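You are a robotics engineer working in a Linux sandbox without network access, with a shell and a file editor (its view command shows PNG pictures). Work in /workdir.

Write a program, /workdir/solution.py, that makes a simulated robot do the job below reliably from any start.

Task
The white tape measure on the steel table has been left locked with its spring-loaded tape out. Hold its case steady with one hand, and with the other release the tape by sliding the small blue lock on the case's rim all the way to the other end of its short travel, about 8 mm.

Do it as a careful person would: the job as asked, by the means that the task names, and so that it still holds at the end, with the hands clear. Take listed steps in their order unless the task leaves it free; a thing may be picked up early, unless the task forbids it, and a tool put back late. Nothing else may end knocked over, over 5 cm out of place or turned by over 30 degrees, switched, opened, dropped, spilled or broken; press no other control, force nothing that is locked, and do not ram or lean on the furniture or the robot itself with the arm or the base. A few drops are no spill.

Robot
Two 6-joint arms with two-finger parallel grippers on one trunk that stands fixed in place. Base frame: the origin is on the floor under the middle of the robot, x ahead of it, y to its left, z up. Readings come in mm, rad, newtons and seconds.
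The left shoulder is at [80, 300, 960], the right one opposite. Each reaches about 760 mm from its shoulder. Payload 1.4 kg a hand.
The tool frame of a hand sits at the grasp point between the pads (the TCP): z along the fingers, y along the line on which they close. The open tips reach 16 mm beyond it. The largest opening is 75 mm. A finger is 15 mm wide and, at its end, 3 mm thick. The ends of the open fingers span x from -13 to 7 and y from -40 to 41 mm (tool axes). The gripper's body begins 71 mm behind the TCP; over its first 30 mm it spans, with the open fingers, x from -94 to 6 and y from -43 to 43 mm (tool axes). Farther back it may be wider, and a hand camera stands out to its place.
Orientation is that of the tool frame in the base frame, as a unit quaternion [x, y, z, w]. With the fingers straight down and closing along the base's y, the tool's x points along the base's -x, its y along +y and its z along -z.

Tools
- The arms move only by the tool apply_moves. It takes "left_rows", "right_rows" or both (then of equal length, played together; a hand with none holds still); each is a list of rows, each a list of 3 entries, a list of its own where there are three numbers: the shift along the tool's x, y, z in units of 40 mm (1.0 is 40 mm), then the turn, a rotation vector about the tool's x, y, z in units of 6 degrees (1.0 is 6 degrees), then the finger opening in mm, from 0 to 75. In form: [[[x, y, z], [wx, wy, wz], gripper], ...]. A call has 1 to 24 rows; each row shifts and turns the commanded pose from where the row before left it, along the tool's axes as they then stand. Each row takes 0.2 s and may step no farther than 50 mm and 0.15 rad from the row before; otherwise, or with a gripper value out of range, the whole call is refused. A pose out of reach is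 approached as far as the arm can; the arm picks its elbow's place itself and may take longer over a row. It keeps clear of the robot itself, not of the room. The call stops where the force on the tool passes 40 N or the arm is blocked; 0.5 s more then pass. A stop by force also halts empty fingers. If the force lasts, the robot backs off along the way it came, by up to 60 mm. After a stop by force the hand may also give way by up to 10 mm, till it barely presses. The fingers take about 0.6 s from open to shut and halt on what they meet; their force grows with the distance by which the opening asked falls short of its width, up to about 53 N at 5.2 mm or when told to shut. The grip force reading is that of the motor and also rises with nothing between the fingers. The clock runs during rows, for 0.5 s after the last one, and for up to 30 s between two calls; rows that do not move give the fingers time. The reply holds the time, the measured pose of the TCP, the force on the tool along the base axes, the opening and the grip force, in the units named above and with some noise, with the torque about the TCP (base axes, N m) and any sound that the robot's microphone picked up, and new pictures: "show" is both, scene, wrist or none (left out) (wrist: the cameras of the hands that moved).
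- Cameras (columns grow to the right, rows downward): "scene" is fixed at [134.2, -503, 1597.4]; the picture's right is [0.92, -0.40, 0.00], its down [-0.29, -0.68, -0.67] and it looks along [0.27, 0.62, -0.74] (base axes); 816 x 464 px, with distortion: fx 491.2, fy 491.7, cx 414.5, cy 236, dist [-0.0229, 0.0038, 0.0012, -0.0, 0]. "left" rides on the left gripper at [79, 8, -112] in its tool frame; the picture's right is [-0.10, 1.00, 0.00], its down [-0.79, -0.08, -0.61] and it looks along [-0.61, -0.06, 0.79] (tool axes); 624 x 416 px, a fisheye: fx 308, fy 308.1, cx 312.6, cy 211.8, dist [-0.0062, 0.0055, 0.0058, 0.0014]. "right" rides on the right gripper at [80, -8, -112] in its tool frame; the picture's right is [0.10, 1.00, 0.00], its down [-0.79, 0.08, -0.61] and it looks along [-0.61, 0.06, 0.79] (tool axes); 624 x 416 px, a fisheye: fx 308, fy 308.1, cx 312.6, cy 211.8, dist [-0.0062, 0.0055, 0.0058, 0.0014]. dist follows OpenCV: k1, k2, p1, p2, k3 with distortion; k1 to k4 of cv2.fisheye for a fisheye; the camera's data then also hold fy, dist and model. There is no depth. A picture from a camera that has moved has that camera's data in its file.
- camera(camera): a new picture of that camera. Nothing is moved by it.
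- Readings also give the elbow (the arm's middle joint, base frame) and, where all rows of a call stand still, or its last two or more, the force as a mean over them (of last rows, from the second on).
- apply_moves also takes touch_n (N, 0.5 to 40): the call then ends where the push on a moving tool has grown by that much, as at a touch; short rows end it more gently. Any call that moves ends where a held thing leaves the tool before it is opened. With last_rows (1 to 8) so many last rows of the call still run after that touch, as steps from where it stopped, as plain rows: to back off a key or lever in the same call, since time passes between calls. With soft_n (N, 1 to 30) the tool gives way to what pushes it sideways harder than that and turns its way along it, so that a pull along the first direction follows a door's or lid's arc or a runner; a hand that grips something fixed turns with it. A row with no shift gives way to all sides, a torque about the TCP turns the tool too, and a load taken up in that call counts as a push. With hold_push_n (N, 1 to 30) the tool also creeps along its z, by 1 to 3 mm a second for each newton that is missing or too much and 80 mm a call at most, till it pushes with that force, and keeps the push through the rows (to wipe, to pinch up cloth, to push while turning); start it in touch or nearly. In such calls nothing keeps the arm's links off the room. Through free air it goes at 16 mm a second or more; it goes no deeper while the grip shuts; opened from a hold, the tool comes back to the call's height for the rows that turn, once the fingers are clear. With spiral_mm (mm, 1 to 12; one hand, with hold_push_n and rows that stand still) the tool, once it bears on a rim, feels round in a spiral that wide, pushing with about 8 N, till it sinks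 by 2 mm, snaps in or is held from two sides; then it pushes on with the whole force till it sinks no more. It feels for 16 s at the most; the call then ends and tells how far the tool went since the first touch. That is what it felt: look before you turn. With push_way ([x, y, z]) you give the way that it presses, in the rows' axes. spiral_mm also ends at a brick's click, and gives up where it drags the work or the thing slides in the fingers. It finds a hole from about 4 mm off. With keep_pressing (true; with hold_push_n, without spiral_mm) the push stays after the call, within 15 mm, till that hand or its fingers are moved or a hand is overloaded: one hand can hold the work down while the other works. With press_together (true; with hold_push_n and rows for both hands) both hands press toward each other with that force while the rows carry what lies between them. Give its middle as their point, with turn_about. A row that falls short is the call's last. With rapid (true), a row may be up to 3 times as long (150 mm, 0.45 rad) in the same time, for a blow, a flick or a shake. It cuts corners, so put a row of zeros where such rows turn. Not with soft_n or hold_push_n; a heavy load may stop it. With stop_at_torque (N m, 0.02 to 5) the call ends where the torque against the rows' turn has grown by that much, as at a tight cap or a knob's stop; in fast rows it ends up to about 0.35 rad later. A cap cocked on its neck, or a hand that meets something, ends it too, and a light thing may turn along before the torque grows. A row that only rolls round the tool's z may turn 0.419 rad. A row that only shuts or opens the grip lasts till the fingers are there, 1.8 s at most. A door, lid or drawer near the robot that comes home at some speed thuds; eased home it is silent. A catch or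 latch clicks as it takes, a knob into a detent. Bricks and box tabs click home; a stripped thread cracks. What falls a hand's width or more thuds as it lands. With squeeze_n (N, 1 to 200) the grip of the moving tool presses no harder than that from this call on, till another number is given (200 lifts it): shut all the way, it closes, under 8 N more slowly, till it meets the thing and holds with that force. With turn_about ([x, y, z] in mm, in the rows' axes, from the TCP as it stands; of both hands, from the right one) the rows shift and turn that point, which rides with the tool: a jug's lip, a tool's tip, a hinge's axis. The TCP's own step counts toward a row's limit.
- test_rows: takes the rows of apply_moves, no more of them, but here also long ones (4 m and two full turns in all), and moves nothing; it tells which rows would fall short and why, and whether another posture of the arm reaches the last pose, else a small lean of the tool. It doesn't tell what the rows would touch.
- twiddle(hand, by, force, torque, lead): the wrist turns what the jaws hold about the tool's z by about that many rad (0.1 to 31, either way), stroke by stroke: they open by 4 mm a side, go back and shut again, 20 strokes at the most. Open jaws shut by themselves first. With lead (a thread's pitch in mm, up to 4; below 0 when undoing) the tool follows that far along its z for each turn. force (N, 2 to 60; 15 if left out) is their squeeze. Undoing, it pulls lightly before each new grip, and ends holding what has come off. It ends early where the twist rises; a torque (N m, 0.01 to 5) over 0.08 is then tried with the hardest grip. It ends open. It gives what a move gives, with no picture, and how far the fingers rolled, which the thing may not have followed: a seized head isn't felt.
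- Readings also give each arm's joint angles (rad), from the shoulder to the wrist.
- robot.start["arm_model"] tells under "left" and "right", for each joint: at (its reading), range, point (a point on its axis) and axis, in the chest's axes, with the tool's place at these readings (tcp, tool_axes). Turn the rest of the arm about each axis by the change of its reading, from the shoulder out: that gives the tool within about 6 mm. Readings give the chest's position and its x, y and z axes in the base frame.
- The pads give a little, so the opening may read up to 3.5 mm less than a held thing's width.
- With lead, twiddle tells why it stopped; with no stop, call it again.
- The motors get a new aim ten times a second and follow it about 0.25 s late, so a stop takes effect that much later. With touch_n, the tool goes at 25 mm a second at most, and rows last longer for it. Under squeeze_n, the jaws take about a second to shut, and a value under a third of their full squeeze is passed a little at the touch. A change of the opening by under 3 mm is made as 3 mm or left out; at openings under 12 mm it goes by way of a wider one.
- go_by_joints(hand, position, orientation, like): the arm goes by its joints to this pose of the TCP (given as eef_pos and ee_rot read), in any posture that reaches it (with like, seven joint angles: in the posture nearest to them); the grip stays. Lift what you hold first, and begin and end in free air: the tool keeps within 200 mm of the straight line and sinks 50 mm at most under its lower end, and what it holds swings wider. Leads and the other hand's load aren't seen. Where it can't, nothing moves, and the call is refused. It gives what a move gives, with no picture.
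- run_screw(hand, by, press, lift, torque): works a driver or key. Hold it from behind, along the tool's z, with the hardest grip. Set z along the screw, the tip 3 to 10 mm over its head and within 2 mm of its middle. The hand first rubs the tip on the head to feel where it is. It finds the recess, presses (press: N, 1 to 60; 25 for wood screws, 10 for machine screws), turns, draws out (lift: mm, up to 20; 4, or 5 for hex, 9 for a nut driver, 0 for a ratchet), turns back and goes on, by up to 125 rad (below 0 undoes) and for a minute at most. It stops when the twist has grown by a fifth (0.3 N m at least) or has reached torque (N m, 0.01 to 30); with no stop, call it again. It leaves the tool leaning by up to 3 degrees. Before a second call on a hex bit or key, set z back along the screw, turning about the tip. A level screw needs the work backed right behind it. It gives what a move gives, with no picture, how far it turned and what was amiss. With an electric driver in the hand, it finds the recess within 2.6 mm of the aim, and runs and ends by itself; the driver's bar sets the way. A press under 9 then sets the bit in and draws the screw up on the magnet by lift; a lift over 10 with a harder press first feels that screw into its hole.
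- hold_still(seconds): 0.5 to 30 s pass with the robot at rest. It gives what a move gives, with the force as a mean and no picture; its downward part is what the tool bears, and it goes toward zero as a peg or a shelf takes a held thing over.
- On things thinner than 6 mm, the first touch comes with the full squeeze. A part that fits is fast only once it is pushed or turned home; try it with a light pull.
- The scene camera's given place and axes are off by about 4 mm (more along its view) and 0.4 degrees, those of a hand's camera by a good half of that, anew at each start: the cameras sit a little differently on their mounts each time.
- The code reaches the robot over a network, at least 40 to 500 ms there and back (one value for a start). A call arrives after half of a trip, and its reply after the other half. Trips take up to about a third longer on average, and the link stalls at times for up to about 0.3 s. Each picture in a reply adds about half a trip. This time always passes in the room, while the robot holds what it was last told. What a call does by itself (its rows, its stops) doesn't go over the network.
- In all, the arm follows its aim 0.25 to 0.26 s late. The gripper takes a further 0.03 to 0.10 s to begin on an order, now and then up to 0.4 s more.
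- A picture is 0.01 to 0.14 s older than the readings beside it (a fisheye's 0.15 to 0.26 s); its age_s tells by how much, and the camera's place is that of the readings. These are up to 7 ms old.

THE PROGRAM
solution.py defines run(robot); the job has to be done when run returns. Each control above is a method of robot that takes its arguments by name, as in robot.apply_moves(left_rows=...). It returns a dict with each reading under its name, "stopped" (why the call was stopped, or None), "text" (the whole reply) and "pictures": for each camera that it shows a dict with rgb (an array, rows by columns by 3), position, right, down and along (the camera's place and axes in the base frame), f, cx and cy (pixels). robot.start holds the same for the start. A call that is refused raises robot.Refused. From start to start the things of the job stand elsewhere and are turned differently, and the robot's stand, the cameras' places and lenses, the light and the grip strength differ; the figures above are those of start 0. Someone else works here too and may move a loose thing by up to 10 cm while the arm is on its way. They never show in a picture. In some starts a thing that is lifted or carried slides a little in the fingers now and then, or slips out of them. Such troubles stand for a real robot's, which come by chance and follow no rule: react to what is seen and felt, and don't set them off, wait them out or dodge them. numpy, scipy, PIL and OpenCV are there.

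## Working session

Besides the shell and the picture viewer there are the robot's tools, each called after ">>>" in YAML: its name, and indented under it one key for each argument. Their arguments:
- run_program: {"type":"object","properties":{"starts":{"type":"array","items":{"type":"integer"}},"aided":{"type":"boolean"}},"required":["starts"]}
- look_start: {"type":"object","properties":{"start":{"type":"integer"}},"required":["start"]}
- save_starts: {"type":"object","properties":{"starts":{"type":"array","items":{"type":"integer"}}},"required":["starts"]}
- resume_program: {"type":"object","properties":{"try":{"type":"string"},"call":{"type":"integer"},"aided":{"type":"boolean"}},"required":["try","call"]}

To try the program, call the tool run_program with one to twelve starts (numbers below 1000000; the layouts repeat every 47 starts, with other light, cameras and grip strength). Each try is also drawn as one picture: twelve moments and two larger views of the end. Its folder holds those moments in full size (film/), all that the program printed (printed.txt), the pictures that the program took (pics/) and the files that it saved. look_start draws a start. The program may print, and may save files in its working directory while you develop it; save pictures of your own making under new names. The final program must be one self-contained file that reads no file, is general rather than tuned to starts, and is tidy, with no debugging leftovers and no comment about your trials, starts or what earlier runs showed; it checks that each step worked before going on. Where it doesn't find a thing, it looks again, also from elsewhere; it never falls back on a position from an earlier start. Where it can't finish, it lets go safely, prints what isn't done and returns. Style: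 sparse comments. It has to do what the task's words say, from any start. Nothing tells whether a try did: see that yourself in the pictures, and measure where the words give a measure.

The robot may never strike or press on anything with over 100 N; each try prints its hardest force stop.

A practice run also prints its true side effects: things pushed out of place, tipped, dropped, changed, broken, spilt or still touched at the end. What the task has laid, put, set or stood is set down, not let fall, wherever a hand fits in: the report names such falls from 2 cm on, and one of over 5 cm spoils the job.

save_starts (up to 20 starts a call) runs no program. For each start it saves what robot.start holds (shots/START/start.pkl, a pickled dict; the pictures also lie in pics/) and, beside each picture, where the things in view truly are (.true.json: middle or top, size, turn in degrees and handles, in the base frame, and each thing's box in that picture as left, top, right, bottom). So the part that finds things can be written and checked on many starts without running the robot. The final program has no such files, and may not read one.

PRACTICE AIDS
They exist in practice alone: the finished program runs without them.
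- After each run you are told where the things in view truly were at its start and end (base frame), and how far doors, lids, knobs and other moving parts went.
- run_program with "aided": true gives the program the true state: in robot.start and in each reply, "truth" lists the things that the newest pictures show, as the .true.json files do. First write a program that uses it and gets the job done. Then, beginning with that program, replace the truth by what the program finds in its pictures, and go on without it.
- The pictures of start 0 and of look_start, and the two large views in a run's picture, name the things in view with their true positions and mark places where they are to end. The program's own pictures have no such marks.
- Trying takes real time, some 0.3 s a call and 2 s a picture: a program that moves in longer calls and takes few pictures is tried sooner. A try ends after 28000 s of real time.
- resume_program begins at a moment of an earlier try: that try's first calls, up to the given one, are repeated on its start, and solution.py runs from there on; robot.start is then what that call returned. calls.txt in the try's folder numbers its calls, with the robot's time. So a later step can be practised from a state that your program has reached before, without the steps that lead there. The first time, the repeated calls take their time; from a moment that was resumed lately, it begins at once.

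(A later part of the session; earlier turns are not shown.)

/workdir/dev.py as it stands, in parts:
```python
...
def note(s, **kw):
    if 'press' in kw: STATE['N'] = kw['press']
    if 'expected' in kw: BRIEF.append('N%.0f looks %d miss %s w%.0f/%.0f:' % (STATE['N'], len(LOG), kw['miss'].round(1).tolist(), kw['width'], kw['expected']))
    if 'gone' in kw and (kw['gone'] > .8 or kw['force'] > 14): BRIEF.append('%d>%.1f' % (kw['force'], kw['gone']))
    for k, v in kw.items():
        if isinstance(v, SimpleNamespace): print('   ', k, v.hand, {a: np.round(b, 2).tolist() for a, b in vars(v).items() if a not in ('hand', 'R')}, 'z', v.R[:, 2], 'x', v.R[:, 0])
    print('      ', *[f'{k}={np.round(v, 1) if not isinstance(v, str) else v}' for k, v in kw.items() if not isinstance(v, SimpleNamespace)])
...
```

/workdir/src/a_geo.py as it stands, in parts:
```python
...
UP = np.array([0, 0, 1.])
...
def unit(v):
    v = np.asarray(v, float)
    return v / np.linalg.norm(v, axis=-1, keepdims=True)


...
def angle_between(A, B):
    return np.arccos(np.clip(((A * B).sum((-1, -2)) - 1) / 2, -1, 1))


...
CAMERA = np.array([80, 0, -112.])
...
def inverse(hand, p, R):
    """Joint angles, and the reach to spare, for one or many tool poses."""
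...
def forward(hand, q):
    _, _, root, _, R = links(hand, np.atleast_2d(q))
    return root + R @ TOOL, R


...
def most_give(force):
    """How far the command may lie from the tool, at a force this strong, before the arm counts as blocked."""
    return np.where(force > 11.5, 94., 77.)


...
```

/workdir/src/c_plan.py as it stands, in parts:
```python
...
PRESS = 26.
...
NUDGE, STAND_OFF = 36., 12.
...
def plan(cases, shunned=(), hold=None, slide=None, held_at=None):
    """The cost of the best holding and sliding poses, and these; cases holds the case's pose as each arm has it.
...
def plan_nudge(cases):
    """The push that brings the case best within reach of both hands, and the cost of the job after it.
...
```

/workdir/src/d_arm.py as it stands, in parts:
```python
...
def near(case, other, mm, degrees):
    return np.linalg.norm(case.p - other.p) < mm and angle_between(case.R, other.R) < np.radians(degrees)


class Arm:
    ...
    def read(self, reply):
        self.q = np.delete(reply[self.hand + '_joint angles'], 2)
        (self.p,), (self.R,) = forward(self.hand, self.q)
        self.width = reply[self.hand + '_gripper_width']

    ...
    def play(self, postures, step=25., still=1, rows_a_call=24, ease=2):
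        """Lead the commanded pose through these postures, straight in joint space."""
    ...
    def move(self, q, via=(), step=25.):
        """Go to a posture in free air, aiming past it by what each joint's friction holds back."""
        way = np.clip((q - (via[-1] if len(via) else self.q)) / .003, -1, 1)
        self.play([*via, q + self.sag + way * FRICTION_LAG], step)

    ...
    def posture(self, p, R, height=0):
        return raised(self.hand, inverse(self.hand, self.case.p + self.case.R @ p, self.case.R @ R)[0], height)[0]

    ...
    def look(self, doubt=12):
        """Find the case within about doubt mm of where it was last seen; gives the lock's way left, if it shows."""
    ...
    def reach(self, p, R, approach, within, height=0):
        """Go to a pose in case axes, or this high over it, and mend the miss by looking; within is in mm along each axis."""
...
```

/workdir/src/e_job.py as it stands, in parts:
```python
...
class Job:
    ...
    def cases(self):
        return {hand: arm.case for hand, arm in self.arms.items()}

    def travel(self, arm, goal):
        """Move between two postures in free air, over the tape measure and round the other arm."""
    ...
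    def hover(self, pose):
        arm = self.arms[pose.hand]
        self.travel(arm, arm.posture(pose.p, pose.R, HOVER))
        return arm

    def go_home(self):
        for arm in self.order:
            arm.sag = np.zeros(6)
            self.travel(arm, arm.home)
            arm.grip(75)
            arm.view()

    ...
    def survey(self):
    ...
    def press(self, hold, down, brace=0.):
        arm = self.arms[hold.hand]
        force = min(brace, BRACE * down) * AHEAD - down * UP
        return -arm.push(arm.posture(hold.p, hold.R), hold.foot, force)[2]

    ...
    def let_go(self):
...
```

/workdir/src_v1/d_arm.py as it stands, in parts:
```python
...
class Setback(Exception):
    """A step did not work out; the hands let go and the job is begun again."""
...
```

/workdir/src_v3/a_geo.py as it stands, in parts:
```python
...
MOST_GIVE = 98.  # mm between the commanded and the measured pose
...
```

```bash
cd /workdir && cat src/c_plan.py
```

```text
# Where the hands go

HOVER = 70.
LINK_MARGIN = 25.
PRESS = 26.
BRACE = .33  # the holding hand's push against the sliding one, for each newton it presses
AHEAD, OUT = np.eye(3)[:2]
PLAY = 5.  # mm between each open finger and the lock
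OFF_WALL = .8  # mm between the fingers and the case's wall
NUDGE, STAND_OFF = 36., 12.
MIDDLE = np.array([480, 60, TABLE_Z + HALF[2]])


def first_touch(Rs, normal):
    """The corner of the shut finger tips that meets a face first, and how far it is ahead of the fingers behind it."""
    corners = finger_corners(0, 30)
    tips, behind = np.vstack(corners[:, :4]), np.vstack(corners[:, 4:])
    heights = normal @ Rs @ tips.T
    return tips[heights.argmin(1)], (normal @ Rs @ behind.T).min(1) - heights.min(1)


def wrist_turns(hand, case, step):
    """Tool orientations that the wrist can take at the case, in case axes."""
    toward = case.p - shoulder(hand)
    pitch, yaw, roll = np.radians(grid(np.arange(100, 191, step), np.arange(-72, 73, 1.5 * step),
                                       np.arange(-108, 109, 2 * step))).T
    turns = Rot.from_euler('YXZ', np.c_[pitch, yaw, roll]).as_matrix()
    return case.R.T @ rotz(np.arctan2(toward[1], toward[0])) @ turns


def short(value, least, ample):
    return np.where(value < least, np.inf, (np.maximum(ample - value, 0) / (ample - least)) ** 2)


def rate_postures(hand, case, p, R, opening):
    """Cost of tool poses in case axes by reach, room over the table and the camera's view."""
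    q, spare = inverse(hand, case.p + p @ case.R.T, case.R @ R)
    centres, radii = body_balls(hand, q, opening)
    local = (centres[:, 16:] - case.p) @ case.R
    room = [np.linalg.norm(local - np.clip(local, *box), axis=-1) for box in ((-HALF, HALF), TAPE)]
    room = (np.min([centres[:, 16:, 2] - case.p[2] + HALF[2], *room], 0) - radii[16:]).min(1)
    view = np.degrees(np.arcsin(unit(p + R @ CAMERA - HALF[2] * UP)[:, 2]))
    return q, short(spare, 4, 40) + short(spare, 4, 14) + short(joint_room(q), .06, .35) + short(room, 10, 40) + short(view, 8, 45)


def best_of(count, cost, **fields):
    keep = np.argsort(cost)[:count]
    keep = keep[np.isfinite(cost[keep])]
    return dict(cost=cost[keep], **{name: np.asarray(value)[keep] for name, value in fields.items()})


def lock_overlap(p, Rs):
    """How deep within both pads lies a part of the lock that they can hold by.

    That is an edge or an end; the top or bottom will do for the pad that goes ahead, as the grip then squeezes the lock on.
    """
    spots = grid(np.linspace(-1, 1, 5), [1], np.linspace(-1, 1, 5))
    u, v, w = np.moveaxis((LOCK_AT + LOCK_HALF * spots - p[:, None]) @ Rs - TIP, -1, 0)
    inside = np.min([-w, 7.5 - u, (u + 6 - .91 * w) / 1.35, w + 26], 0)
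    overlaps = []
    for s in (-1, 1):
        toward = s * Rs[:, None, :, 1]
        flat = np.trunc(spots) * toward > .78
        holds = flat[..., 0] | flat[..., 2] & (toward[..., 0] < 0) | (s * v == (s * v).max(1, keepdims=True))
        overlaps.append(np.where(holds, inside, -9).max(1))
    return np.min(overlaps, 0)


def slide_poses(hand, case):
    """Poses with the lock between the open fingers and their edges close to the case's wall."""
    z = np.tile(directions(np.arange(-200, 21, 4), np.arange(-86, -13, 3)), (2, 1))
    y = unit(np.cross(z, OUT)) * np.repeat([1, -1], len(z) // 2)[:, None]
    Rs = np.stack([np.cross(y, z), y, z], -1)
    Rs = Rs[joint_room(inverse(hand, case.p + case.R @ LOCK_AT, case.R @ Rs)[0]) > -.2]
    down, closing = unit(Rs[:, :, 2] * [1, 0, 1]), Rs[:, :, 1] * np.where(Rs[:, 2:, 1] < 0, -1, 1)
    opening = 2 * (lock_extent(closing) - closing @ LOCK_AT + PLAY)
    parts = [finger_corners(d, d + 30, opening).reshape(len(Rs), -1, 3) @ Rs.swapaxes(1, 2) for d in (0, 30)]
    normals = directions(np.arange(60, 121, 5), np.arange(-8, 89, 4))
    apart = [case_extent(normals) + TRAVEL * np.maximum(normals[:, 0], 0) - (part @ normals.T).min(1) for part in parts]
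    lowest = np.min([part[..., 2].min(1) for part in parts], 0)
    found = []
    for depth in np.arange(-4, 16, 1.5):
        p = (LOCK_AT + depth * down - Rs @ TIP) * [1, 0, 1]
        lift = np.clip((1 - p[:, 2] - lowest - HALF[2]) / (closing[:, 2] + .01), 0, PLAY)
        p += lift[:, None] * closing
        p[:, 1] = np.max([((a + OFF_WALL - p @ normals.T) / normals[:, 1]).min(1) for a in apart], 0)
        overlap = lock_overlap(p, Rs)
        q, cost = rate_postures(hand, case, p, Rs, 0)
        spare = inverse(hand, case.p + (p - (TRAVEL + 5) * AHEAD) @ case.R.T, case.R @ Rs)[1]
        cost += 3 * short(overlap, 1.5, 6.5) + short(lock_overlap(p - 4 * down, Rs), -2.5, 6.5) + 2 * short(spare, 2, 25)
        cost += short(PLAY - lift, 2, PLAY) + np.clip(5 - p[:, 2] - lowest - HALF[2], 0, 4) / 10
        found.append((cost, p, q, overlap, lift))
    cost, p, q, overlap, lift = (np.array(x) for x in zip(*found))
    pick = cost.argmin(0), np.arange(len(Rs))
    return best_of(250, cost[pick], p=p[pick], R=Rs, q=q[pick], opening=opening, overlap=overlap[pick], lift=lift[pick])


def hold_poses(hand, case):
    """Poses with both finger tips, or else the shut fingers, on the case's top."""
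    heading, tilt = np.radians(grid(np.arange(0, 360, 10), np.arange(-30, 43, 6))).T
    level = Rot.from_euler('ZY', np.c_[heading, np.pi - tilt]).as_matrix()
    found = []
    for Rs, opening, spots in ((level, 40., ((0, 0), (0, 6), (-8, 0), (-8, 6), (8, -4), (-4, -8))),
                               (wrist_turns(hand, case, 9), 0., grid((-20, -8, 4, 16), (-18, -6, 6)))):
        foot, lead = first_touch(Rs, UP)
        foot[:, 1] *= opening == 0
        for x, y in spots:
            point = np.tile([x, y, HALF[2]], (len(Rs), 1))
            p = point - (Rs * foot[:, None]).sum(-1)
            q, cost = rate_postures(hand, case, p, Rs, opening)
            press = np.minimum(PRESS, bearable(hand, q, foot, case.R @ (BRACE * AHEAD - UP)))
            cost += 5 * short(press, 0, 22) + (np.hypot(x + 6, y - 6) / 40) ** 2 + (opening == 0) / 2
            cost += np.where(lead > 2, (1 + Rs[:, 2, 2]) ** 2, np.inf)
            found.append(best_of(90 if opening else 40, cost, p=p, R=Rs, q=q, foot=foot, press=press, point=point,
                                 opening=np.full(len(Rs), opening)))
    return {name: np.concatenate([f[name] for f in found]) for name in found[0]}


def balls_on_case(hand, q, opening, case):
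    centres, radii = body_balls(hand, q, opening)
    return ((centres - case.p) @ case.R).astype(np.float32), radii + LINK_MARGIN * (radii > 40)


def best_pair(holder, holds, slider, slides, cases):
    """The cheapest holding and sliding poses that leave each other room, with their cost."""
    best = np.inf, None, None
    if not len(holds['cost']):
        return best
    centres, radii = balls_on_case(holder, holds['q'], 0, cases[holder])
    for opening in set(holds['opening']) - {0}:
        these = holds['opening'] == opening
        centres[these] = balls_on_case(holder, holds['q'][these], opening, cases[holder])[0]
    for i in np.argsort(slides['cost']):
        if slides['cost'][i] + holds['cost'].min() > best[0]:
            break
        q = slides['q'][i]
        loaded = q + give(slider, q, TIP, -8 * cases[slider].R[:, 0])
        way_in = np.vstack([raised(slider, q, h) for h in (0, 30, HOVER)] + [loaded])
        moving = balls_on_case(slider, way_in, slides['opening'][i], cases[slider])[0]
        shifts = TRAVEL * AHEAD, 20 * slides['R'][i, :, 2] - 4 * OUT
        room = np.min([gap((c, radii), (centres, radii)) for c in (*moving[:3], *(moving[0] - s for s in shifts))]
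                      + [gap((moving[3, radii > 35], radii[radii > 35]), (centres, radii)) + 10], 0)
        cost = slides['cost'][i] + holds['cost'] + np.where(room < 4, np.inf, 2 * (np.maximum(35 - room, 0) / 30) ** 2)
        j = cost.argmin()
        if cost[j] < best[0]:
            best = (cost[j], SimpleNamespace(hand=holder, room=room[j], **{k: v[j] for k, v in holds.items()}),
                    SimpleNamespace(hand=slider, **{k: v[i] for k, v in slides.items()}))
    return best


def unlike(poses, hand, liked, shunned=()):
    """Add a cost for turning away from a liked pose and for being near one that failed."""
    if liked and liked.hand == hand:
        poses['cost'] += np.minimum(angle_between(poses['R'], liked.R) - .5, 0)
    for pose in shunned:
        poses['cost'] += (pose.hand == hand) * 3 * np.exp(-(angle_between(poses['R'], pose.R) / .3) ** 2)
    return poses


def plan(cases, shunned=(), hold=None, slide=None, held_at=None):
    """The cost of the best holding and sliding poses, and these; cases holds the case's pose as each arm has it.

    Poses like hold and slide are preferred; held_at is the holding arm's posture once it presses.
    """
    pairs = []
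    for holder, slider in (('left', 'right'), ('right', 'left')):
        if held_at is None:
            holds = unlike(hold_poses(holder, cases[holder]), holder, hold)
        elif holder == hold.hand:
            holds = dict(cost=np.zeros(1), q=held_at[None], opening=np.array([hold.opening]))
        else:
            continue
        slides = unlike(slide_poses(slider, cases[slider]), slider, slide, shunned)
        pairs.append(best_pair(holder, holds, slider, slides, cases))
    return min(pairs, key=lambda pair: pair[0])


def nudged(case, spot, normal):
    """Where the case goes when a finger pushes in this spot of its wall."""
    R = rotz(NUDGE * np.cross(normal, spot)[2] / (GYRATION ** 2 + spot @ spot))
    return SimpleNamespace(p=case.p + case.R @ (spot - NUDGE * normal - R @ spot), R=case.R @ R)


def nudge_pose(hand, case, spot, normal):
    Rs = wrist_turns(hand, case, 9)
    foot, lead = first_touch(Rs, normal)
    p = spot - (Rs * foot[:, None]).sum(-1)
    cost = sum(rate_postures(hand, case, p + d * normal, Rs, 0)[1] for d in (STAND_OFF, -NUDGE / 4)) / 2
    cost += short(first_touch(Rs, UP)[1], 2, 12) + short(lead, -4, 6)
    i = cost.argmin()
    return SimpleNamespace(hand=hand, cost=cost[i], p=p[i] + STAND_OFF * normal, R=Rs[i], normal=normal)


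def plan_nudge(cases):
    """The push that brings the case best within reach of both hands, and the cost of the job after it.

    It goes only toward the middle between the arms, where there is more table.
    """
    best, case = (np.inf, None), cases['left']
    for spot, normal in zip(RIM[::3], RIM_NORMAL[::3]):
        shift, toward = nudged(case, spot, normal).p - case.p, MIDDLE - case.p
        if min(shift[:2] * np.sign(toward[:2])) < -5 or min(np.linalg.norm(spot - [LOCK_AT, TAPE_EXIT], axis=1)) < 20:
            continue
        pose = min((nudge_pose(hand, cases[hand], spot, normal) for hand in SIDE), key=lambda pose: pose.cost)
        if np.isfinite(pose.cost):
            cost = plan({hand: nudged(cases[hand], spot, normal) for hand in SIDE})[0]
            cost = min(cost, 30 - shift @ unit(toward) / 4) + pose.cost / 3
            print('  nudge', spot.round(), pose.hand, round(pose.cost, 1), round(cost, 1), shift.round(), np.degrees(yaw_of(case.R.T @ nudged(case, spot, normal).R)).round())
            best = min(best, (cost, pose), key=lambda option: option[0])
    return best


def lookout(hand, case):
    """The cost and the posture of this hand's best view of the lock."""
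    Rs = wrist_turns(hand, case, 9)
    sight = Rs @ unit([-.35, 0, .94])
    found = []
    for distance in (230, 290):
        p = LOCK_AT - distance * sight - Rs @ CAMERA
        q, cost = rate_postures(hand, case, p, Rs, 75)
        lowest = (p + Rs @ TIP)[:, 2] - 40 * abs(Rs[:, 2, 1])
        cost += 8 * (1 + sight @ [0, .55, .83]) + distance / 300 + np.where(lowest > HALF[2] + 25, 0, np.inf)
        found.append((cost.min(), q[cost.argmin()]))
    return min(found, key=lambda f: f[0])
```

```bash
cd /workdir && cat src/d_arm.py && cat src/e_job.py && cat dev.py
```

```text
# Moving

RUN_UP = np.array([.010, .006, .008, .010, .012, .012])  # rad
SQUEEZE = 22.


def near(case, other, mm, degrees):
    return np.linalg.norm(case.p - other.p) < mm and angle_between(case.R, other.R) < np.radians(degrees)


class Arm:
    def __init__(self, robot, hand, both):
        self.robot, self.hand, self.both = robot, hand, both
        self.read(robot.start)
        self.aim, self.opening = (self.p, self.R), 75.
        self.sag, self.most_give = np.zeros(6), MOST_GIVE
        self.home = raised(hand, self.q, 90)[0]
        stated = View(robot.start['pictures'][hand])
        p, R = robot.start[hand + '_eef_pos'], Rot.from_quat(robot.start[hand + '_ee_rot']).as_matrix()
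        self.camera_place, self.camera_axes = R.T @ (stated.eye - p), R.T @ stated.axes
        self.mounts = []
        self.case = None
        self.down = False
        self.mounted(robot.start['pictures'][hand])

    def read(self, reply):
        self.q = np.delete(reply[self.hand + '_joint angles'], 2)
        (self.p,), (self.R,) = forward(self.hand, self.q)
        self.width = reply[self.hand + '_gripper_width']

    def aimed(self):
        return inverse(self.hand, *self.aim)[0][0]

    def rows_to(self, aim, goal, step, ease):
        start = inverse(self.hand, *aim)[0][0]
        ps, Rs = forward(self.hand, np.linspace(start, goal, 21))
        length, turn = np.linalg.norm(np.diff(ps, axis=0), axis=1).max(), angle_between(Rs[1:], Rs[:-1]).max()
        t = np.linspace(1, 0, int(20 * ease * max(length / step, turn / .12)) + ease + 1)[1:, None]
        for p, R in zip(*forward(self.hand, goal + (start - goal) * t ** ease)):
            turn = Rot.from_matrix(aim[1].T @ R).as_rotvec(degrees=True)
            yield [(aim[1].T @ (p - aim[0]) / 40).tolist(), (turn / 6).tolist(), self.opening], (p, R)
            aim = p, R

    def play(self, postures, step=25., still=1, rows_a_call=24, ease=2):
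        """Lead the commanded pose through these postures, straight in joint space."""
        path = [(None, self.aim)]
        postures = np.clip(np.atleast_2d(postures), JOINT_LOW + [.02, .02, .25, .02, .02, .02], JOINT_HIGH - .02)
        for i, goal in enumerate(postures, 1):
            path += self.rows_to(path[-1][1], goal, step, ease if i == len(postures) else 1)
        for i in range(1, len(path), rows_a_call - still):
            rows, aims = zip(*path[i:i + rows_a_call - still])
            rest = [[[0, 0, 0], [0, 0, 0], self.opening]] * still * (aims[-1] is path[-1][1])
            order = {self.hand + '_rows': [*rows, *rest]}
            if 'fall short' in self.robot.test_rows(**order)['text']:
                raise Unreachable(f"the {self.hand} arm can't go where it should")
            reply = self.robot.apply_moves(**order, squeeze_n=SQUEEZE)
            self.aim = aims[-1]
            for arm in self.both:
                arm.read(reply)
                if reply['stopped']:
                    arm.aim = arm.p, arm.R
            if reply['stopped'] or 'out of reach' in reply['text']:
                self.aim = self.p, self.R
                self.most_give -= 6 * ('blocked' in reply['text'])
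                raise Setback(f"the {self.hand} arm was held up: {reply['stopped'] or 'out of reach'}")

    def grip(self, opening):
        self.opening = float(opening)
        self.play(self.aimed(), still=8)

    def move(self, q, via=(), step=25.):
        """Go to a posture in free air, aiming past it by what each joint's friction holds back."""
        way = np.clip((q - (via[-1] if len(via) else self.q)) / .003, -1, 1)
        self.play([*via, q + self.sag + way * FRICTION_LAG], step)

    def settle(self, q, approach):
        """End at a posture by this last stretch (case axes), each joint taking a run-up so that its lag and play repeat."""
        (p,), (R,) = forward(self.hand, q)
        stretch = q - inverse(self.hand, p - self.case.R @ approach, R)[0][0]
        way = np.where(stretch < 0, -1, 1)
        before, lag = q + self.sag - way * np.maximum(abs(stretch), RUN_UP), way * FRICTION_LAG
        self.play([before - lag] * 3 + [before + lag, q + self.sag + lag], 12.)

    def push(self, q, point, force):
        """Bear on a point (tool axes) at posture q through the joints' give; gives the force (case axes) it could."""
        shares = np.linspace(1, 0, 101)
        aims = q + self.sag + shares[:, None] * give(self.hand, q, point, self.case.R @ force)
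        i = np.argmax(np.linalg.norm(forward(self.hand, aims)[0] - self.p, axis=1) < self.most_give)
        self.play(aims[i], 12., 1, 4, 1)
        return shares[i] * force

    def posture(self, p, R, height=0):
        return raised(self.hand, inverse(self.hand, self.case.p + self.case.R @ p, self.case.R @ R)[0], height)[0]

    def on_case(self, point):
        return self.case.R.T @ (self.p + self.R @ point - self.case.p)

    def mounted(self, picture):
        view = View(picture)
        view.eye, view.axes = self.p + self.R @ self.camera_place, self.R @ self.camera_axes
        if self.width > 73:
            self.mounts.append(mount_error(view, self.p, self.R, self.width))
        surest = max(share for _, share in self.mounts)
        view.eye = view.eye + self.R @ np.median([error for error, share in self.mounts if share > .85 * surest], 0)
        for finger in finger_corners(0, 50, self.width):
            view.hide(self.p + finger @ self.R.T)
        return view

    def view(self):
        return self.mounted(self.robot.camera(camera=self.hand)['pictures'][self.hand])

    def look(self, doubt=12):
        """Find the case within about doubt mm of where it was last seen; gives the lock's way left, if it shows."""
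        for _ in range(2):
            self.seen = view = self.view()
            turns = np.radians(4 * np.arange(-(doubt // 10), doubt // 10 + 1))
            guesses = [self.case]
            for height in 10 * np.arange(-(doubt // 20), doubt // 20 + 1):
                guesses += search_case(view, self.case.p + height * UP, self.case.R, doubt, turns, 2 if height == 0 else 1)
            self.fit = fit = max((fit_case(view, guess, self.case.R, doubt / np.array([12, 12, 8, 7])) for guess in guesses),
                      key=lambda f: f.edges + f.label)
            clear = fit.edges >= 45 and fit.label >= 12 and near(fit, self.case, 1.6 * doubt, doubt / 1.5)
            if clear or fit.edges >= 28 and near(fit, self.case, 6, 3):
                self.case = fit
                return lock_left(view, fit)
        raise Setback("the tape measure isn't where it was")

    def reach(self, p, R, approach, within, height=0):
        """Go to a pose in case axes, or this high over it, and mend the miss by looking; within is in mm along each axis."""
        for _ in range(4):
            q = self.posture(p, R, height)
            self.settle(q, approach)
            self.sag = np.clip(self.sag + np.clip(.6 * (q - self.q), -.008, .008), -.025, .025)
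            self.look()
            (goal,), (axes,) = forward(self.hand, self.posture(p, R, height))
            miss = self.case.R.T @ (goal - self.p + (axes - self.R) @ TIP)
            if np.linalg.norm(miss / within) < 1:
                return
        if np.linalg.norm(miss / np.add(within, 2.5)) > 1:
            raise Setback(f"the {self.hand} hand doesn't settle where it should")


# The job

ATTEMPTS = 6
FORCE_STEP, MOST_FORCE = 1., 16.
THINNEST = 10.  # mm between the fingers while they have the lock
DONE_WITHIN = 1.25  # mm of the lock's travel


class Job:
    def __init__(self, robot):
        self.robot = robot
        self.arms = {}
        self.arms.update({hand: Arm(robot, hand, self.arms.values()) for hand in SIDE})
        self.order = list(self.arms.values())
        self.misses = 0
        self.shunned = []
        self.left = TRAVEL
        self.moved_at = None

    def cases(self):
        return {hand: arm.case for hand, arm in self.arms.items()}

    def travel(self, arm, goal):
        """Move between two postures in free air, over the tape measure and round the other arm."""
        other = next(a for a in self.arms.values() if a is not arm)
        obstacle = body_balls(other.hand, other.q, other.opening)
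        t = np.linspace(0, 1, 41)[:, None]
        paths = []
        for aside, lift in grid((0, .15, .35), (0, .12, .25, .45)):
            path = arm.q + (goal - arm.q) * t - np.sin(np.pi * t) * [aside, lift, 0, 0, 0, 0]
            centres, radii = body_balls(arm.hand, path, arm.opening)
            room, low = gap((centres[:, None], radii), obstacle)[:, 0], (centres[..., 2] - radii).min(1)
            clear = min(room.min() - min(20, room[0], room[-1]), low.min() - min(TABLE_Z + 70, low[0], low[-1]))
            paths.append((min(clear + 2, 0) - aside - lift, path))
        path = max(paths, key=lambda x: x[0])[1]
        arm.move(goal, path[5:-1:5], 35.)

    def hover(self, pose):
        arm = self.arms[pose.hand]
        self.travel(arm, arm.posture(pose.p, pose.R, HOVER))
        return arm

    def go_home(self):
        for arm in self.order:
            arm.sag = np.zeros(6)
            self.travel(arm, arm.home)
            arm.grip(75)
            arm.view()

    def views_of_table(self):
        if self.misses < 2:
            for _ in range(2):
                yield View(self.robot.camera(camera='scene')['pictures']['scene'])
        for x, y in ((400, 120), (430, -30), (350, 330)):
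            for arm in self.order:
                self.travel(arm, inverse(arm.hand, [x, -SIDE[arm.hand] * y, 1060], np.diag([-1., 1, -1]))[0][0])
                view = arm.view()
                self.travel(arm, arm.home)
                yield view

    def survey(self):
        middle, turns = np.array([560, 60, TABLE_Z + HALF[2]]), np.radians(np.arange(0, 360, 6))
        for view in self.views_of_table():
            guess = search_case(view, middle, np.eye(3), 350, turns)[0]
            if guess.score > .45:
                fit = fit_case(view, guess, guess.R, (.3, .3, 10, .5), (3, 2, 2, 1.5))
                for arm in self.order:
                    arm.case = SimpleNamespace(p=fit.p, R=rotz(yaw_of(fit.R)))
                return
        raise Setback("the tape measure wasn't found")

    def choose(self):
        """Plan for both hands and let each take a close look from over its place."""
        hold, slide = plan(self.cases(), self.shunned)
        self.misses += 1
        slider = self.hover(slide)
        slider.look(40)
        self.misses = 0
        self.travel(slider, slider.home)
        self.order.sort(key=lambda arm: arm is slider)
        self.hover(hold).look(40)
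        hold, slide = plan(self.cases(), self.shunned, hold, slide)
        self.order = [self.arms[slide.hand], self.arms[hold.hand]]
        if slide.hand != slider.hand:
            self.travel(self.order[0], self.order[0].home)
        return hold, slide

    def press(self, hold, down, brace=0.):
        arm = self.arms[hold.hand]
        force = min(brace, BRACE * down) * AHEAD - down * UP
        return -arm.push(arm.posture(hold.p, hold.R), hold.foot, force)[2]

    def hold(self, hold):
        """Set the fingers on the case's top and press it to the table; gives the force."""
        arm = self.hover(hold)
        arm.look(25)
        arm.opening, arm.down = float(hold.opening), True
        for height, within in ((28, 10), (8, 4)):
            arm.reach(hold.p, hold.R, -8 * UP, within, height)
        arm.settle(arm.posture(hold.p, hold.R, -2), -8 * UP)
        for wanted in (4, 10, 18, PRESS):
            down = self.press(hold, wanted)
            arm.look()
            miss = arm.on_case(hold.foot) - hold.point
            self.note(press=down, miss=miss, lag=np.linalg.norm(arm.aim[0] - arm.p))
            if abs(miss[2] + 1.5) > 3.5 or np.linalg.norm(miss) > 12:
                raise Setback("the hand isn't on top of the case")
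            if down < wanted:
                break
        return down

    def pinch(self, hold, slide):
        """Bring the open fingers round the lock, close to the case's wall, and shut them on it."""
        slider, holder = self.order
        self.hover(slide).look(20)
        held, slide = plan(self.cases(), self.shunned, hold, slide, holder.q)
        self.note(slide=slide, room=held.room)
        self.hover(slide).look(20)
        self.shunned.append(slide)
        slider.opening, slider.down = float(slide.opening), True
        p, way = slide.p - (TRAVEL - self.left) * AHEAD, unit(slide.R[:, 2] - .25 * OUT)
        for back, run_up, within, height in ((22, 8, 4, 22), (22, 8, 2, 0), (0, 18, (2.5, 1.6, 2.5), 0)):
            slider.reach(p - back * way, slide.R, run_up * way, within, height)
            self.note(miss=slider.on_case(TIP) - (p - back * way + slide.R @ TIP))
        slider.grip(0)
        slider.look()
        self.note(miss=slider.on_case(TIP) - (p + slide.R @ TIP), width=slider.width, expected=slide.opening - 2 * PLAY)
        if not THINNEST < slider.width < slide.opening - PLAY:
            raise Setback("the lock isn't between the fingers")
        return slide

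    def slide(self, hold, down, slide):
        """Draw the lock along, harder whenever it stands still and braced by the holding hand, till it is at its stop."""
        arm = self.order[0]
        before, p, R, start, width = arm.case, arm.p, arm.R, arm.on_case(TIP), arm.width
        point = R.T @ (before.p + before.R @ (LOCK_AT - (TRAVEL - self.left) * AHEAD) - p)
        closing = slide.R[:, 1] * np.sign(slide.R[0, 1])
        most_weight = .6 * bearable(arm.hand, arm.q[None], point, -UP)[0]
        force, gone, off = 2, 0, 0 * AHEAD
        while force < MOST_FORCE:
            weight = np.clip(2.5 * force - .6 * down - 2, 0, most_weight)
            posture = inverse(arm.hand, p + off[0] * before.R[:, 0], R)[0][0]
            arm.push(posture, point, -force * AHEAD - weight * UP)
            with suppress(Unreachable):
                self.press(hold, down, .6 * (force - 1))
            left = arm.look()
            off = arm.on_case(TIP) - start
            last, gone = gone, ((width - arm.width) / 2 - off @ closing) / closing[0]
            self.note(force=force, weight=weight, gone=gone, left=str(left), off=off, shift=arm.case.p - before.p, lag=np.linalg.norm(arm.aim[0] - arm.p), width=arm.width)
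            if not near(arm.case, before, 14, 8):
                raise Setback('the case slipped')
            if -off[0] > TRAVEL + 6 or np.linalg.norm(off[1:]) > 8 or arm.width < THINNEST:
                raise Setback('the fingers slipped off the lock')
            if gone > last + .8:
                self.moved_at = force
            elif self.moved_at and force >= self.moved_at + np.interp(self.left - gone, (.7, 2.5, TRAVEL), (1, 3, 6)):
                return
            else:
                force += FORCE_STEP

    def withdraw(self, hold, down, slide):
        arm = self.order[0]
        with suppress(Setback):
            self.press(hold, down)
        arm.push(arm.q, TIP, 0 * UP)
        arm.grip(slide.opening + 2)
        p, along = arm.on_case(0 * TIP), slide.R[:, 2]
        for back, out in ((6, 8), (24, 8)):
            arm.move(arm.posture(p - back * along + out * OUT, slide.R), step=15.)
        self.note(left=str(arm.look()))

    def let_go(self):
        for arm in self.order:
            if arm.down:
                with suppress(Setback, self.robot.Refused):
                    arm.push(arm.q, TIP, 0 * UP)
                with suppress(Setback, self.robot.Refused):
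                    arm.move(raised(arm.hand, arm.q, HOVER)[0])
                    arm.down = False

    def check(self):
        """How far the lock still has to go, as seen with both hands clear of the case."""
        self.go_home()
        for (cost, q), arm in sorted(((lookout(arm.hand, arm.case), arm) for arm in self.order), key=lambda x: x[0][0]):
            if np.isfinite(cost):
                self.travel(arm, q)
                left = arm.look(40)
                self.travel(arm, arm.home)
                if left is not None:
                    return left
        raise Setback("the lock can't be seen")

    def attempt(self):
        self.go_home()
        self.survey()
        hold, slide = self.choose()
        self.note(hold=hold, slide=slide)
        try:
            down = self.hold(hold)
            try:
                slide = self.pinch(hold, slide)
                self.slide(hold, down, slide)
            except Setback as why:
                print(f'Setback: {why}.')
            if self.order[0].down:
                self.withdraw(hold, down, self.shunned[-1])
        finally:
            self.let_go()
        self.left = self.check()
        if self.left > DONE_WITHIN:
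            raise Setback(f'the lock is {self.left:.0f} mm short of its stop')


def run(robot):
    job = Job(robot)
    for _ in range(ATTEMPTS):
        try:
            job.attempt()
            print('The lock is at the other end and the tape is released.')
            return
        except (Setback, robot.Refused) as why:
            print(f'Setback: {why}.')
    print("Not done: the lock isn't known to be at the other end.")


import pickle, json, builtins
_out = open('log.txt', 'w'); BRIEF = []
def print(*a):
    builtins.print(*a, file=_out); _out.flush()
    if str(a[0]).startswith(('Setback', 'Not done', 'The lock')): BRIEF.append(str(a[0])[:110].replace('Setback: ', '!'))
np.set_printoptions(precision=2, suppress=True, linewidth=220)
LOG = []
STATE = dict(truth=None, t=0, force={})
class Spy:
    def __init__(s, robot): s.robot = robot; s.start = robot.start; s.Refused = robot.Refused
    def __getattr__(s, name):
        def call(**kw):
            r = getattr(s.robot, name)(**kw)
            if r.get('truth'): STATE['truth'] = r['truth']
            if 't' in r: STATE['t'] = r['t']
            for h in SIDE:
                if h + '_contact_force' in r: STATE['force'][h] = np.array(r[h + '_contact_force'])
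            if r.get('stopped'): print('  stopped:', r['stopped'])
            if name == 'test_rows':
                if 'every row' not in r['text']: print('  test>', r['text'][:300])
            elif name != 'camera':
                for l in r['text'].split('\n'):
                    if not l.startswith(('t:', 'left_', 'right_', 'chest', 'left joints', 'right joints', 'stops so far')): print('  >', l[:200])
            return r
        return call
def _truth():
    return ' '.join(f"{x['centre'][:2]} {x['yaw']}" if 'yaw' in x else f"lock {x['now']}" for x in STATE['truth'] or [] if x['name'].endswith('measure') or 'lock' in x['name'])
_look = Arm.look
def look(s, *a, **k):
    prior = s.case; ok = False; left = None
    try:
        left = _look(s, *a, **k); ok = True
        return left
    finally:
        f = s.fit
        import sys
        tag = sys._getframe(1).f_code.co_name
        if tag == 'reach': tag = sys._getframe(2).f_code.co_name
        print(len(LOG), '%.0fs' % STATE['t'], s.hand[0], tag, 'ok' if ok else 'FAIL', f.edges, f.label, 'case', f.p.round(1), '%.1f' % np.degrees(yaw_of(f.R)), 'tilt', np.degrees(f.R[:2, 2]).round(1), 'tip', s.on_case(TIP).round(1), 'F', (s.case.R.T @ STATE['force'].get(s.hand, UP)).round(0), 'L', left, '|', _truth())
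        v = s.seen
        if tag == 'check': BRIEF.append(f'L={left}')
        LOG.append(dict(tag=tag, hand=s.hand, ok=ok, lens=v.lens, eye=v.eye, axes=v.axes, fit=(f.p, f.R), prior=(prior.p, prior.R), p=s.p, R=s.R, width=s.width, truth=STATE['truth']))
Arm.look = look
MOVES = []
_settle = Arm.settle
def settle(s, q, *a, **k):
    q0, c0 = s.q, s.aimed()
    _settle(s, q, *a, **k)
    MOVES.append((s.hand, q0, c0, q, s.aimed(), s.q, s.sag))
Arm.settle = settle
def note(s, **kw):
    if 'press' in kw: STATE['N'] = kw['press']
    if 'expected' in kw: BRIEF.append('N%.0f looks %d miss %s w%.0f/%.0f:' % (STATE['N'], len(LOG), kw['miss'].round(1).tolist(), kw['width'], kw['expected']))
    if 'gone' in kw and (kw['gone'] > .8 or kw['force'] > 14): BRIEF.append('%d>%.1f' % (kw['force'], kw['gone']))
    for k, v in kw.items():
        if isinstance(v, SimpleNamespace): print('   ', k, v.hand, {a: np.round(b, 2).tolist() for a, b in vars(v).items() if a not in ('hand', 'R')}, 'z', v.R[:, 2], 'x', v.R[:, 0])
    print('      ', *[f'{k}={np.round(v, 1) if not isinstance(v, str) else v}' for k, v in kw.items() if not isinstance(v, SimpleNamespace)])
Job.note = note
_init = Job.__init__
def init(s, robot):
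    _init(s, robot); STATE['job'] = s
Job.__init__ = init
_run = run
def run(robot):
    try: _run(Spy(robot))
    finally:
        for a in STATE['job'].arms.values(): print('mount', a.hand, [(e.round(1).tolist(), round(float(s), 2)) for e, s in a.mounts])
        builtins.print(' '.join(BRIEF))
        pickle.dump(LOG, open('log.pkl', 'wb')); pickle.dump(MOVES, open('moves.pkl', 'wb'))
ATTEMPTS = 2
```

```bash
cd /workdir && python3 - <<'EOF'
import re
p='src/d_arm.py'; s=open(p).read()
s=s.replace("        self.sag, self.most_give = np.zeros(6), MOST_GIVE\n","        self.sag = np.zeros(6)\n")
s=s.replace("                self.most_give -= 6 * ('blocked' in reply['text'])\n","")
s=s.replace("""        i = np.argmax(np.linalg.norm(forward(self.hand, aims)[0] - self.p, axis=1) < self.most_give)
        self.play(aims[i], 12., 1, 4, 1)
""","""        lags = np.linalg.norm(forward(self.hand, aims)[0] - self.p, axis=1)
        i = np.argmax(lags < most_give(shares * np.linalg.norm(force)))
        self.play(aims[i], 12., ease=1)
""")
s=s.replace("def play(self, postures, step=25., still=1, rows_a_call=24, ease=2):","def play(self, postures, step=25., still=1, ease=2):")
s=s.replace("""        for i in range(1, len(path), rows_a_call - still):
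            rows, aims = zip(*path[i:i + rows_a_call - still])
""","""        for i in range(1, len(path), 24 - still):
            rows, aims = zip(*path[i:i + 24 - still])
""")
open(p,'w').write(s)

p='src/c_plan.py'; s=open(p).read()
s=re.sub(r"            print\('  nudge'.*\n","",s)
open(p,'w').write(s)

p='src/e_job.py'; s=open(p).read()
old=s[s.index("    def choose(self):"):s.index("    def press(self")]
new='''    def first_look(self, pose):
        """Find the case from well off this pose and then from just over it, as the readings err with the posture."""
        arm = self.arms[pose.hand]
        back = 90 * unit(pose.p + pose.R @ CAMERA)
        self.travel(arm, arm.posture(pose.p + back, pose.R, max(110 - back[2], 0)))
        self.misses += 1
        arm.look(60)
        self.misses = 0
        self.hover(pose).look(25)
        return arm

    def nudge(self, pose):
        """Push the case a little way over the table with the shut fingers."""
        arm = self.first_look(pose)
        arm.opening, arm.down = 0., True
        for height, within in ((35, 8), (0, 5)):
            arm.reach(pose.p, pose.R, -8 * UP, within, height)
        before = arm.case
        for way in np.arange(STAND_OFF, STAND_OFF + NUDGE + 12, 6):
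            p, R = before.p + before.R @ (pose.p - way * pose.normal), before.R @ pose.R
            arm.move(inverse(arm.hand, p, R)[0][0], step=6.)
            self.nudges += way == STAND_OFF
            arm.look(20)
            self.note(way=way, shift=arm.case.p - before.p, turn=np.degrees(angle_between(arm.case.R, before.R)))
            if not near(arm.case, before, NUDGE - 3, 20):
                break
        arm.move(inverse(arm.hand, p + STAND_OFF * before.R @ pose.normal, R)[0][0], step=10.)
        self.let_go()

    def choose(self):
        """Plan for both hands, each after its own look; a case that lies too awkwardly for them is first pushed nearer."""
        self.go_home()
        self.survey()
        cost, hold, slide = plan(self.cases(), self.shunned)
        self.note(cost=cost)
        if np.isfinite(cost) and (cost < AWKWARD + 2 or self.nudges):
            slider = self.first_look(slide)
            self.travel(slider, slider.home)
            self.order.sort(key=lambda arm: arm is slider)
            self.first_look(hold)
            cost, hold, slide = plan(self.cases(), self.shunned, hold, slide)
            self.note(cost=cost)
        if np.isinf(cost) or cost > AWKWARD and not self.nudges:
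            after, pose = plan_nudge(self.cases())
            self.note(after=after)
            if after < cost - 2 and self.nudges < MOST_NUDGES:
                self.note(nudge=pose)
                self.go_home()
                self.nudge(pose)
                return self.choose()
        if np.isinf(cost):
            raise Setback("the hands can't both reach the tape measure")
        self.order = [self.arms[slide.hand], self.arms[hold.hand]]
        self.travel(self.order[0], self.order[0].home)
        return hold, slide

'''
s=s.replace(old,new)
s=s.replace("ATTEMPTS = 6\n","ATTEMPTS = 6\nAWKWARD, MOST_NUDGES = 6.5, 2\n")
s=s.replace("        self.misses = 0\n        self.shunned","        self.misses = self.nudges = 0\n        self.shunned")
s=s.replace("for wanted in (4, 10, 18, PRESS):","for wanted in (4, 12, PRESS):")
s=s.replace("""            if down < wanted:
                break
""","")
s=s.replace("""        held, slide = plan(self.cases(), self.shunned, hold, slide, holder.q)
""","""        cost, held, slide = plan(self.cases(), self.shunned, hold, slide, holder.q)
        if np.isinf(cost):
            raise Setback('the holding hand leaves no way to the lock')
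""")
s=s.replace("""        self.go_home()
        self.survey()
        hold, slide = self.choose()
        self.note(hold=hold, slide=slide)
        try:
            down""","""        try:
            hold, slide = self.choose()
            self.note(hold=hold, slide=slide)
            down""")
open(p,'w').write(s)
EOF
cat shots/7/*scene*.true.json 2>/dev/null | head -c 1500; ls shots/7 shots/7/pics; ./mk.sh; cat lg.sh sheet.py
```

```text
shots/7:
pics
start.pkl

shots/7/pics:
000_left.json
000_left.png
000_left.true.json
000_right.json
000_right.png
000_right.true.json
000_scene.json
000_scene.png
000_scene.true.json
#!/bin/bash
# lg.sh RUN from to : compact log
python3 - "$@" <<'P'
import sys,re
L=open(f'/workdir/runs/{sys.argv[1]}/log.txt').read().split('\n'); a,b=int(sys.argv[2]),int(sys.argv[3]); cur=0; out=[]
for l in L:
    m=re.match(r'(\d+) \d+s ',l)
    if m: cur=int(m[1])
    if not a<=cur<=b or not l.strip() or l.startswith(('mount','  stopped')): continue
    l=re.sub(r'\[\s+','[',re.sub(r'\s+',' ',l)).replace("'","").replace(' L None','').replace(' left=None','').replace('. ',' ').replace('.]',']')
    if m: out.append(re.sub(r'^(\d+) \d+s',r'\1',l).replace(' ok','').replace('case ',''))
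    elif out and re.match(r' (force|miss|press|left|room)',l): out[-1]+=' ##'+re.sub(r' (off|shift)=\[.*?\]','',l)
    else: out.append(l[:260])
print('\n'.join(out))
P
import pickle,sys
from PIL import Image, ImageDraw
for f in ('a_geo','b_vis'): exec(open(f'src/{f}.py').read())
def view_of(e):
    v=View(e['lens']); v.eye,v.axes=e['eye'],e['axes']; return v
if __name__=='__main__':
    L=pickle.load(open(f'runs/{sys.argv[1]}/log.pkl','rb')); ids=[int(a) for a in sys.argv[2:]]
    W=4 if len(ids)>4 else 2; S=1500//W if W==4 else 600
    im=Image.new('RGB',(W*S,S*((len(ids)+W-1)//W)))
        e=L[i]; v=view_of(e); p,R=e['fit']
        c=v.pixel(p+R@[5,25,5]); h=min(200,308*65/np.linalg.norm(v.eye-p))
        t=Image.fromarray(e['lens']['rgb']).transform((S,S),Image.EXTENT,(c[0]-h,c[1]-h,c[0]+h,c[1]+h),Image.BICUBIC)
        ImageDraw.Draw(t).text((4,4),f"{i} {e['hand']} {e['tag']}",fill=(255,0,0))
        im.paste(t,(k%W*S,k//W*S))
    im.save('view/sheet.png')
```

>>> run_program:
  starts: [5,7,18,30,41,46]
  aided: true

```text
start 5: the program ran to its end; ended at 508 s after 450 calls; force stops 0; side effects: none; picture: runs/022_start5/film.png
truly, at the start (base frame, mm): second tape measure middle [621.0, 244.0, 885.0], turned -149.0 degrees; second tape lock slider middle [631.0, 201.0, 885.0], slid to 8.0 (shut 0.0, open 8.0); second tape hook middle [507.0, 215.0, 885.0], slid to 90.5 (shut 0.0, open 275.0); second fourth tape length middle [564.0, 248.0, 885.0], slid to 35.5 (shut 0.0, open 220.0)
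truly, at the end (base frame, mm): second tape measure middle [618.0, 217.0, 885.0], turned -147.0 degrees; second tape lock slider middle [636.0, 179.0, 885.0], slid to 0.0 (shut 0.0, open 8.0); second tape hook middle [581.0, 234.0, 885.0], slid to -0.0 (shut 0.0, open 275.0)
truly, parts that move: second tape lock slider slides from 0 (shut) to 8 (open) mm: 8 at the start, -0 to 8 on the way, 0 at the end; second tape hook slides from 0 (shut) to 275 (open) mm: 90.5 at the start, -0 to 90.5 on the way, -0 at the end; second fourth tape length slides from 0 (shut) to 220 (open) mm: 35.5 at the start, -0 to 35.5 on the way, -0 at the end; second third tape length slides from 0 (shut) to 165 (open) mm: -0 at the start, -0 to -0 on the way, -0 at the end; second first tape length slides from 0 (shut) to 55 (open) mm: -0 at the start, -0 to -0 on the way, -0 at the end
N15 looks 34 miss [0.9, 0.6, -1.4] w23/25: 7>0.9 8>1.0 9>0.9 10>1.2 11>1.4 12>1.3 13>1.6 14>1.7 15>2.2 L=6.25 !the lock is 6 mm short of its stop. N14 looks 68 miss [1.4, 0.9, -1.6] w21/24: 9>1.1 10>1.2 11>1.5 12>2.6 12>4.1 12>5.4 12>5.8 13>6.1 L=0.0 The lock is at the other end and the tape is released.

start 7: the program ran to its end; ended at 255 s after 233 calls; force stops 0; side effects: none; picture: runs/022_start7/film.png
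truly, at the start (base frame, mm): second tape measure middle [621.0, 186.0, 885.0], turned -67.0 degrees; second tape lock slider middle [665.0, 189.0, 885.0], slid to 8.0 (shut 0.0, open 8.0); second first tape length middle [595.0, 163.0, 885.0], slid to -0.0 (shut 0.0, open 55.0); second fourth tape length middle [609.0, 131.0, 885.0], slid to 35.5 (shut 0.0, open 220.0); second tape hook middle [632.0, 69.0, 885.0], slid to 90.5 (shut 0.0, open 275.0)
truly, at the end (base frame, mm): second tape measure middle [598.0, 165.0, 885.0], turned -57.0 degrees; second tape lock slider middle [636.0, 183.0, 885.0], slid to 0.0 (shut 0.0, open 8.0); second tape hook middle [581.0, 127.0, 885.0], slid to -0.0 (shut 0.0, open 275.0)
truly, parts that move: second tape lock slider slides from 0 (shut) to 8 (open) mm: 8 at the start, -0 to 8 on the way, 0 at the end; second first tape length slides from 0 (shut) to 55 (open) mm: -0 at the start, -0 to -0 on the way, -0 at the end; second fourth tape length slides from 0 (shut) to 220 (open) mm: 35.5 at the start, -0 to 35.5 on the way, -0 at the end; second tape hook slides from 0 (shut) to 275 (open) mm: 90.5 at the start, -0 to 90.5 on the way, -0 at the end
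N6 looks 32 miss [-1.5, 1.0, -1.8] w28/27: 5>1.2 5>1.3 6>2.6 6>3.0 7>7.0 7>8.1 7>8.1 8>8.1 L=0.0 The lock is at the other end and the tape is released.

start 18: the program ran to its end; ended at 260 s after 223 calls; force stops 0; side effects: none; picture: runs/022_start18/film.png
truly, at the start (base frame, mm): second tape measure middle [564.0, 228.0, 885.0], turned 127.0 degrees; second tape lock slider middle [522.0, 214.0, 885.0], slid to 8.0 (shut 0.0, open 8.0); second tape hook middle [523.0, 338.0, 885.0], slid to 90.5 (shut 0.0, open 275.0); second fourth tape length middle [561.0, 285.0, 885.0], slid to 35.5 (shut 0.0, open 220.0)
truly, at the end (base frame, mm): second tape measure middle [536.0, 210.0, 885.0], turned 122.0 degrees; second tape lock slider middle [497.0, 193.0, 885.0], slid to 0.0 (shut 0.0, open 8.0)
truly, parts that move: second tape lock slider slides from 0 (shut) to 8 (open) mm: 8 at the start, -0 to 8 on the way, 0 at the end; second tape hook slides from 0 (shut) to 275 (open) mm: 90.5 at the start, -0 to 90.5 on the way, -0 at the end; second fourth tape length slides from 0 (shut) to 220 (open) mm: 35.5 at the start, -0 to 35.5 on the way, -0 at the end
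N7 looks 30 miss [-0.9, -1.3, -0.6] w25/26: 5>1.3 5>1.2 6>3.5 6>6.8 6>6.7 7>6.4 8>6.4 9>6.4 L=0.0 The lock is at the other end and the tape is released.

start 30: the program ran to its end; ended at 492 s after 329 calls; force stops 0; side effects: none; picture: runs/022_start30/film.png
truly, at the start (base frame, mm): second tape measure middle [584.0, 244.0, 885.0], turned -123.0 degrees; second tape lock slider middle [611.0, 209.0, 885.0], slid to 8.0 (shut 0.0, open 8.0); second fourth tape length middle [531.0, 223.0, 885.0], slid to 35.5 (shut 0.0, open 220.0); second tape hook middle [494.0, 168.0, 885.0], slid to 90.5 (shut 0.0, open 275.0)
truly, at the end (base frame, mm): second tape measure middle [561.0, 218.0, 885.0], turned -129.0 degrees; second tape lock slider middle [590.0, 187.0, 885.0], slid to 0.0 (shut 0.0, open 8.0); second tape hook middle [520.0, 223.0, 885.0], slid to -0.0 (shut 0.0, open 275.0)
truly, parts that move: second tape lock slider slides from 0 (shut) to 8 (open) mm: 8 at the start, -0 to 8 on the way, 0 at the end; second fourth tape length slides from 0 (shut) to 220 (open) mm: 35.5 at the start, -0 to 35.5 on the way, -0 at the end; second tape hook slides from 0 (shut) to 275 (open) mm: 90.5 at the start, -0 to 90.5 on the way, -0 at the end; second first tape length slides from 0 (shut) to 55 (open) mm: -0 at the start, -0 to -0 on the way, -0 at the end; second third tape length slides from 0 (shut) to 165 (open) mm: -0 at the start, -0 to -0 on the way, -0 at the end
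!the holding hand leaves no way to the lock. L=7.75 !the lock is 8 mm short of its stop. N18 looks 46 miss [1.1, 1.2, -1.3] w24/26: 4>0.9 5>0.8 6>1.0 7>1.3 8>1.3 9>1.8 10>4.8 10>6.9 10>8.5 10>8.4 11>8.4 L=-0.5 The lock is at the other end and the tape is released.

start 41: the program ran to its end; ended at 183 s after 169 calls; force stops 0; side effects: none; picture: runs/022_start41/film.png
truly, at the start (base frame, mm): second tape measure middle [637.0, 78.0, 885.0], turned -113.0 degrees; second tape lock slider middle [670.0, 49.0, 885.0], slid to 8.0 (shut 0.0, open 8.0); second fourth tape length middle [589.0, 48.0, 885.0], slid to 35.5 (shut 0.0, open 220.0); second tape hook middle [562.0, -13.0, 885.0], slid to 90.5 (shut 0.0, open 275.0)
truly, at the end (base frame, mm): second tape measure middle [638.0, 78.0, 885.0], turned -112.0 degrees; second tape lock slider middle [674.0, 57.0, 885.0], slid to 0.0 (shut 0.0, open 8.0); second tape hook middle [597.0, 70.0, 885.0], slid to -0.0 (shut 0.0, open 275.0)
truly, parts that move: second tape lock slider slides from 0 (shut) to 8 (open) mm: 8 at the start, -0 to 8 on the way, 0 at the end; second fourth tape length slides from 0 (shut) to 220 (open) mm: 35.5 at the start, -0 to 35.5 on the way, -0 at the end; second tape hook slides from 0 (shut) to 275 (open) mm: 90.5 at the start, -0 to 90.5 on the way, -0 at the end; second first tape length slides from 0 (shut) to 55 (open) mm: -0 at the start, -0 to -0 on the way, -0 at the end; second third tape length slides from 0 (shut) to 165 (open) mm: -0 at the start, -0 to -0 on the way, -0 at the end
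N9 looks 18 miss [-0.1, -0.0, -2.4] w22/25: 6>1.7 6>2.5 6>3.4 6>3.7 7>5.0 7>7.8 7>8.3 8>8.3 L=0.0 The lock is at the other end and the tape is released.

start 46: the program ran to its end; ended at 289 s after 216 calls; force stops 0; side effects: none; picture: runs/022_start46/film.png
truly, at the start (base frame, mm): second tape measure middle [651.0, -93.0, 885.0], turned 97.0 degrees; second tape lock slider middle [608.0, -84.0, 885.0], slid to 8.0 (shut 0.0, open 8.0); second fourth tape length middle [677.0, -43.0, 885.0], slid to 35.5 (shut 0.0, open 220.0); second tape hook middle [671.0, 23.0, 885.0], slid to 90.5 (shut 0.0, open 275.0)
truly, at the end (base frame, mm): second tape measure middle [653.0, -102.0, 885.0], turned 115.0 degrees; second tape lock slider middle [611.0, -111.0, 885.0], slid to 3.8 (shut 0.0, open 8.0); second tape hook middle [674.0, -67.0, 885.0], slid to -0.0 (shut 0.0, open 275.0)
truly, parts that move: second tape lock slider slides from 0 (shut) to 8 (open) mm: 8 at the start, 3.8 to 8 on the way, 3.8 at the end; second fourth tape length slides from 0 (shut) to 220 (open) mm: 35.5 at the start, -0 to 35.5 on the way, -0 at the end; second tape hook slides from 0 (shut) to 275 (open) mm: 90.5 at the start, -0 to 90.5 on the way, -0 at the end; second first tape length slides from 0 (shut) to 55 (open) mm: -0 at the start, -0 to -0 on the way, -0 at the end
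N12 looks 17 miss [0.4, -0.1, -2.4] w20/23: !the tape measure isn't where it was. !the tape measure isn't where it was. !the left arm was held up: stopped in row 1 (left hand): the held thing left the tool; the commanded p !the tape measure isn't where it was. Not done: the lock isn't known to be at the other end.
```

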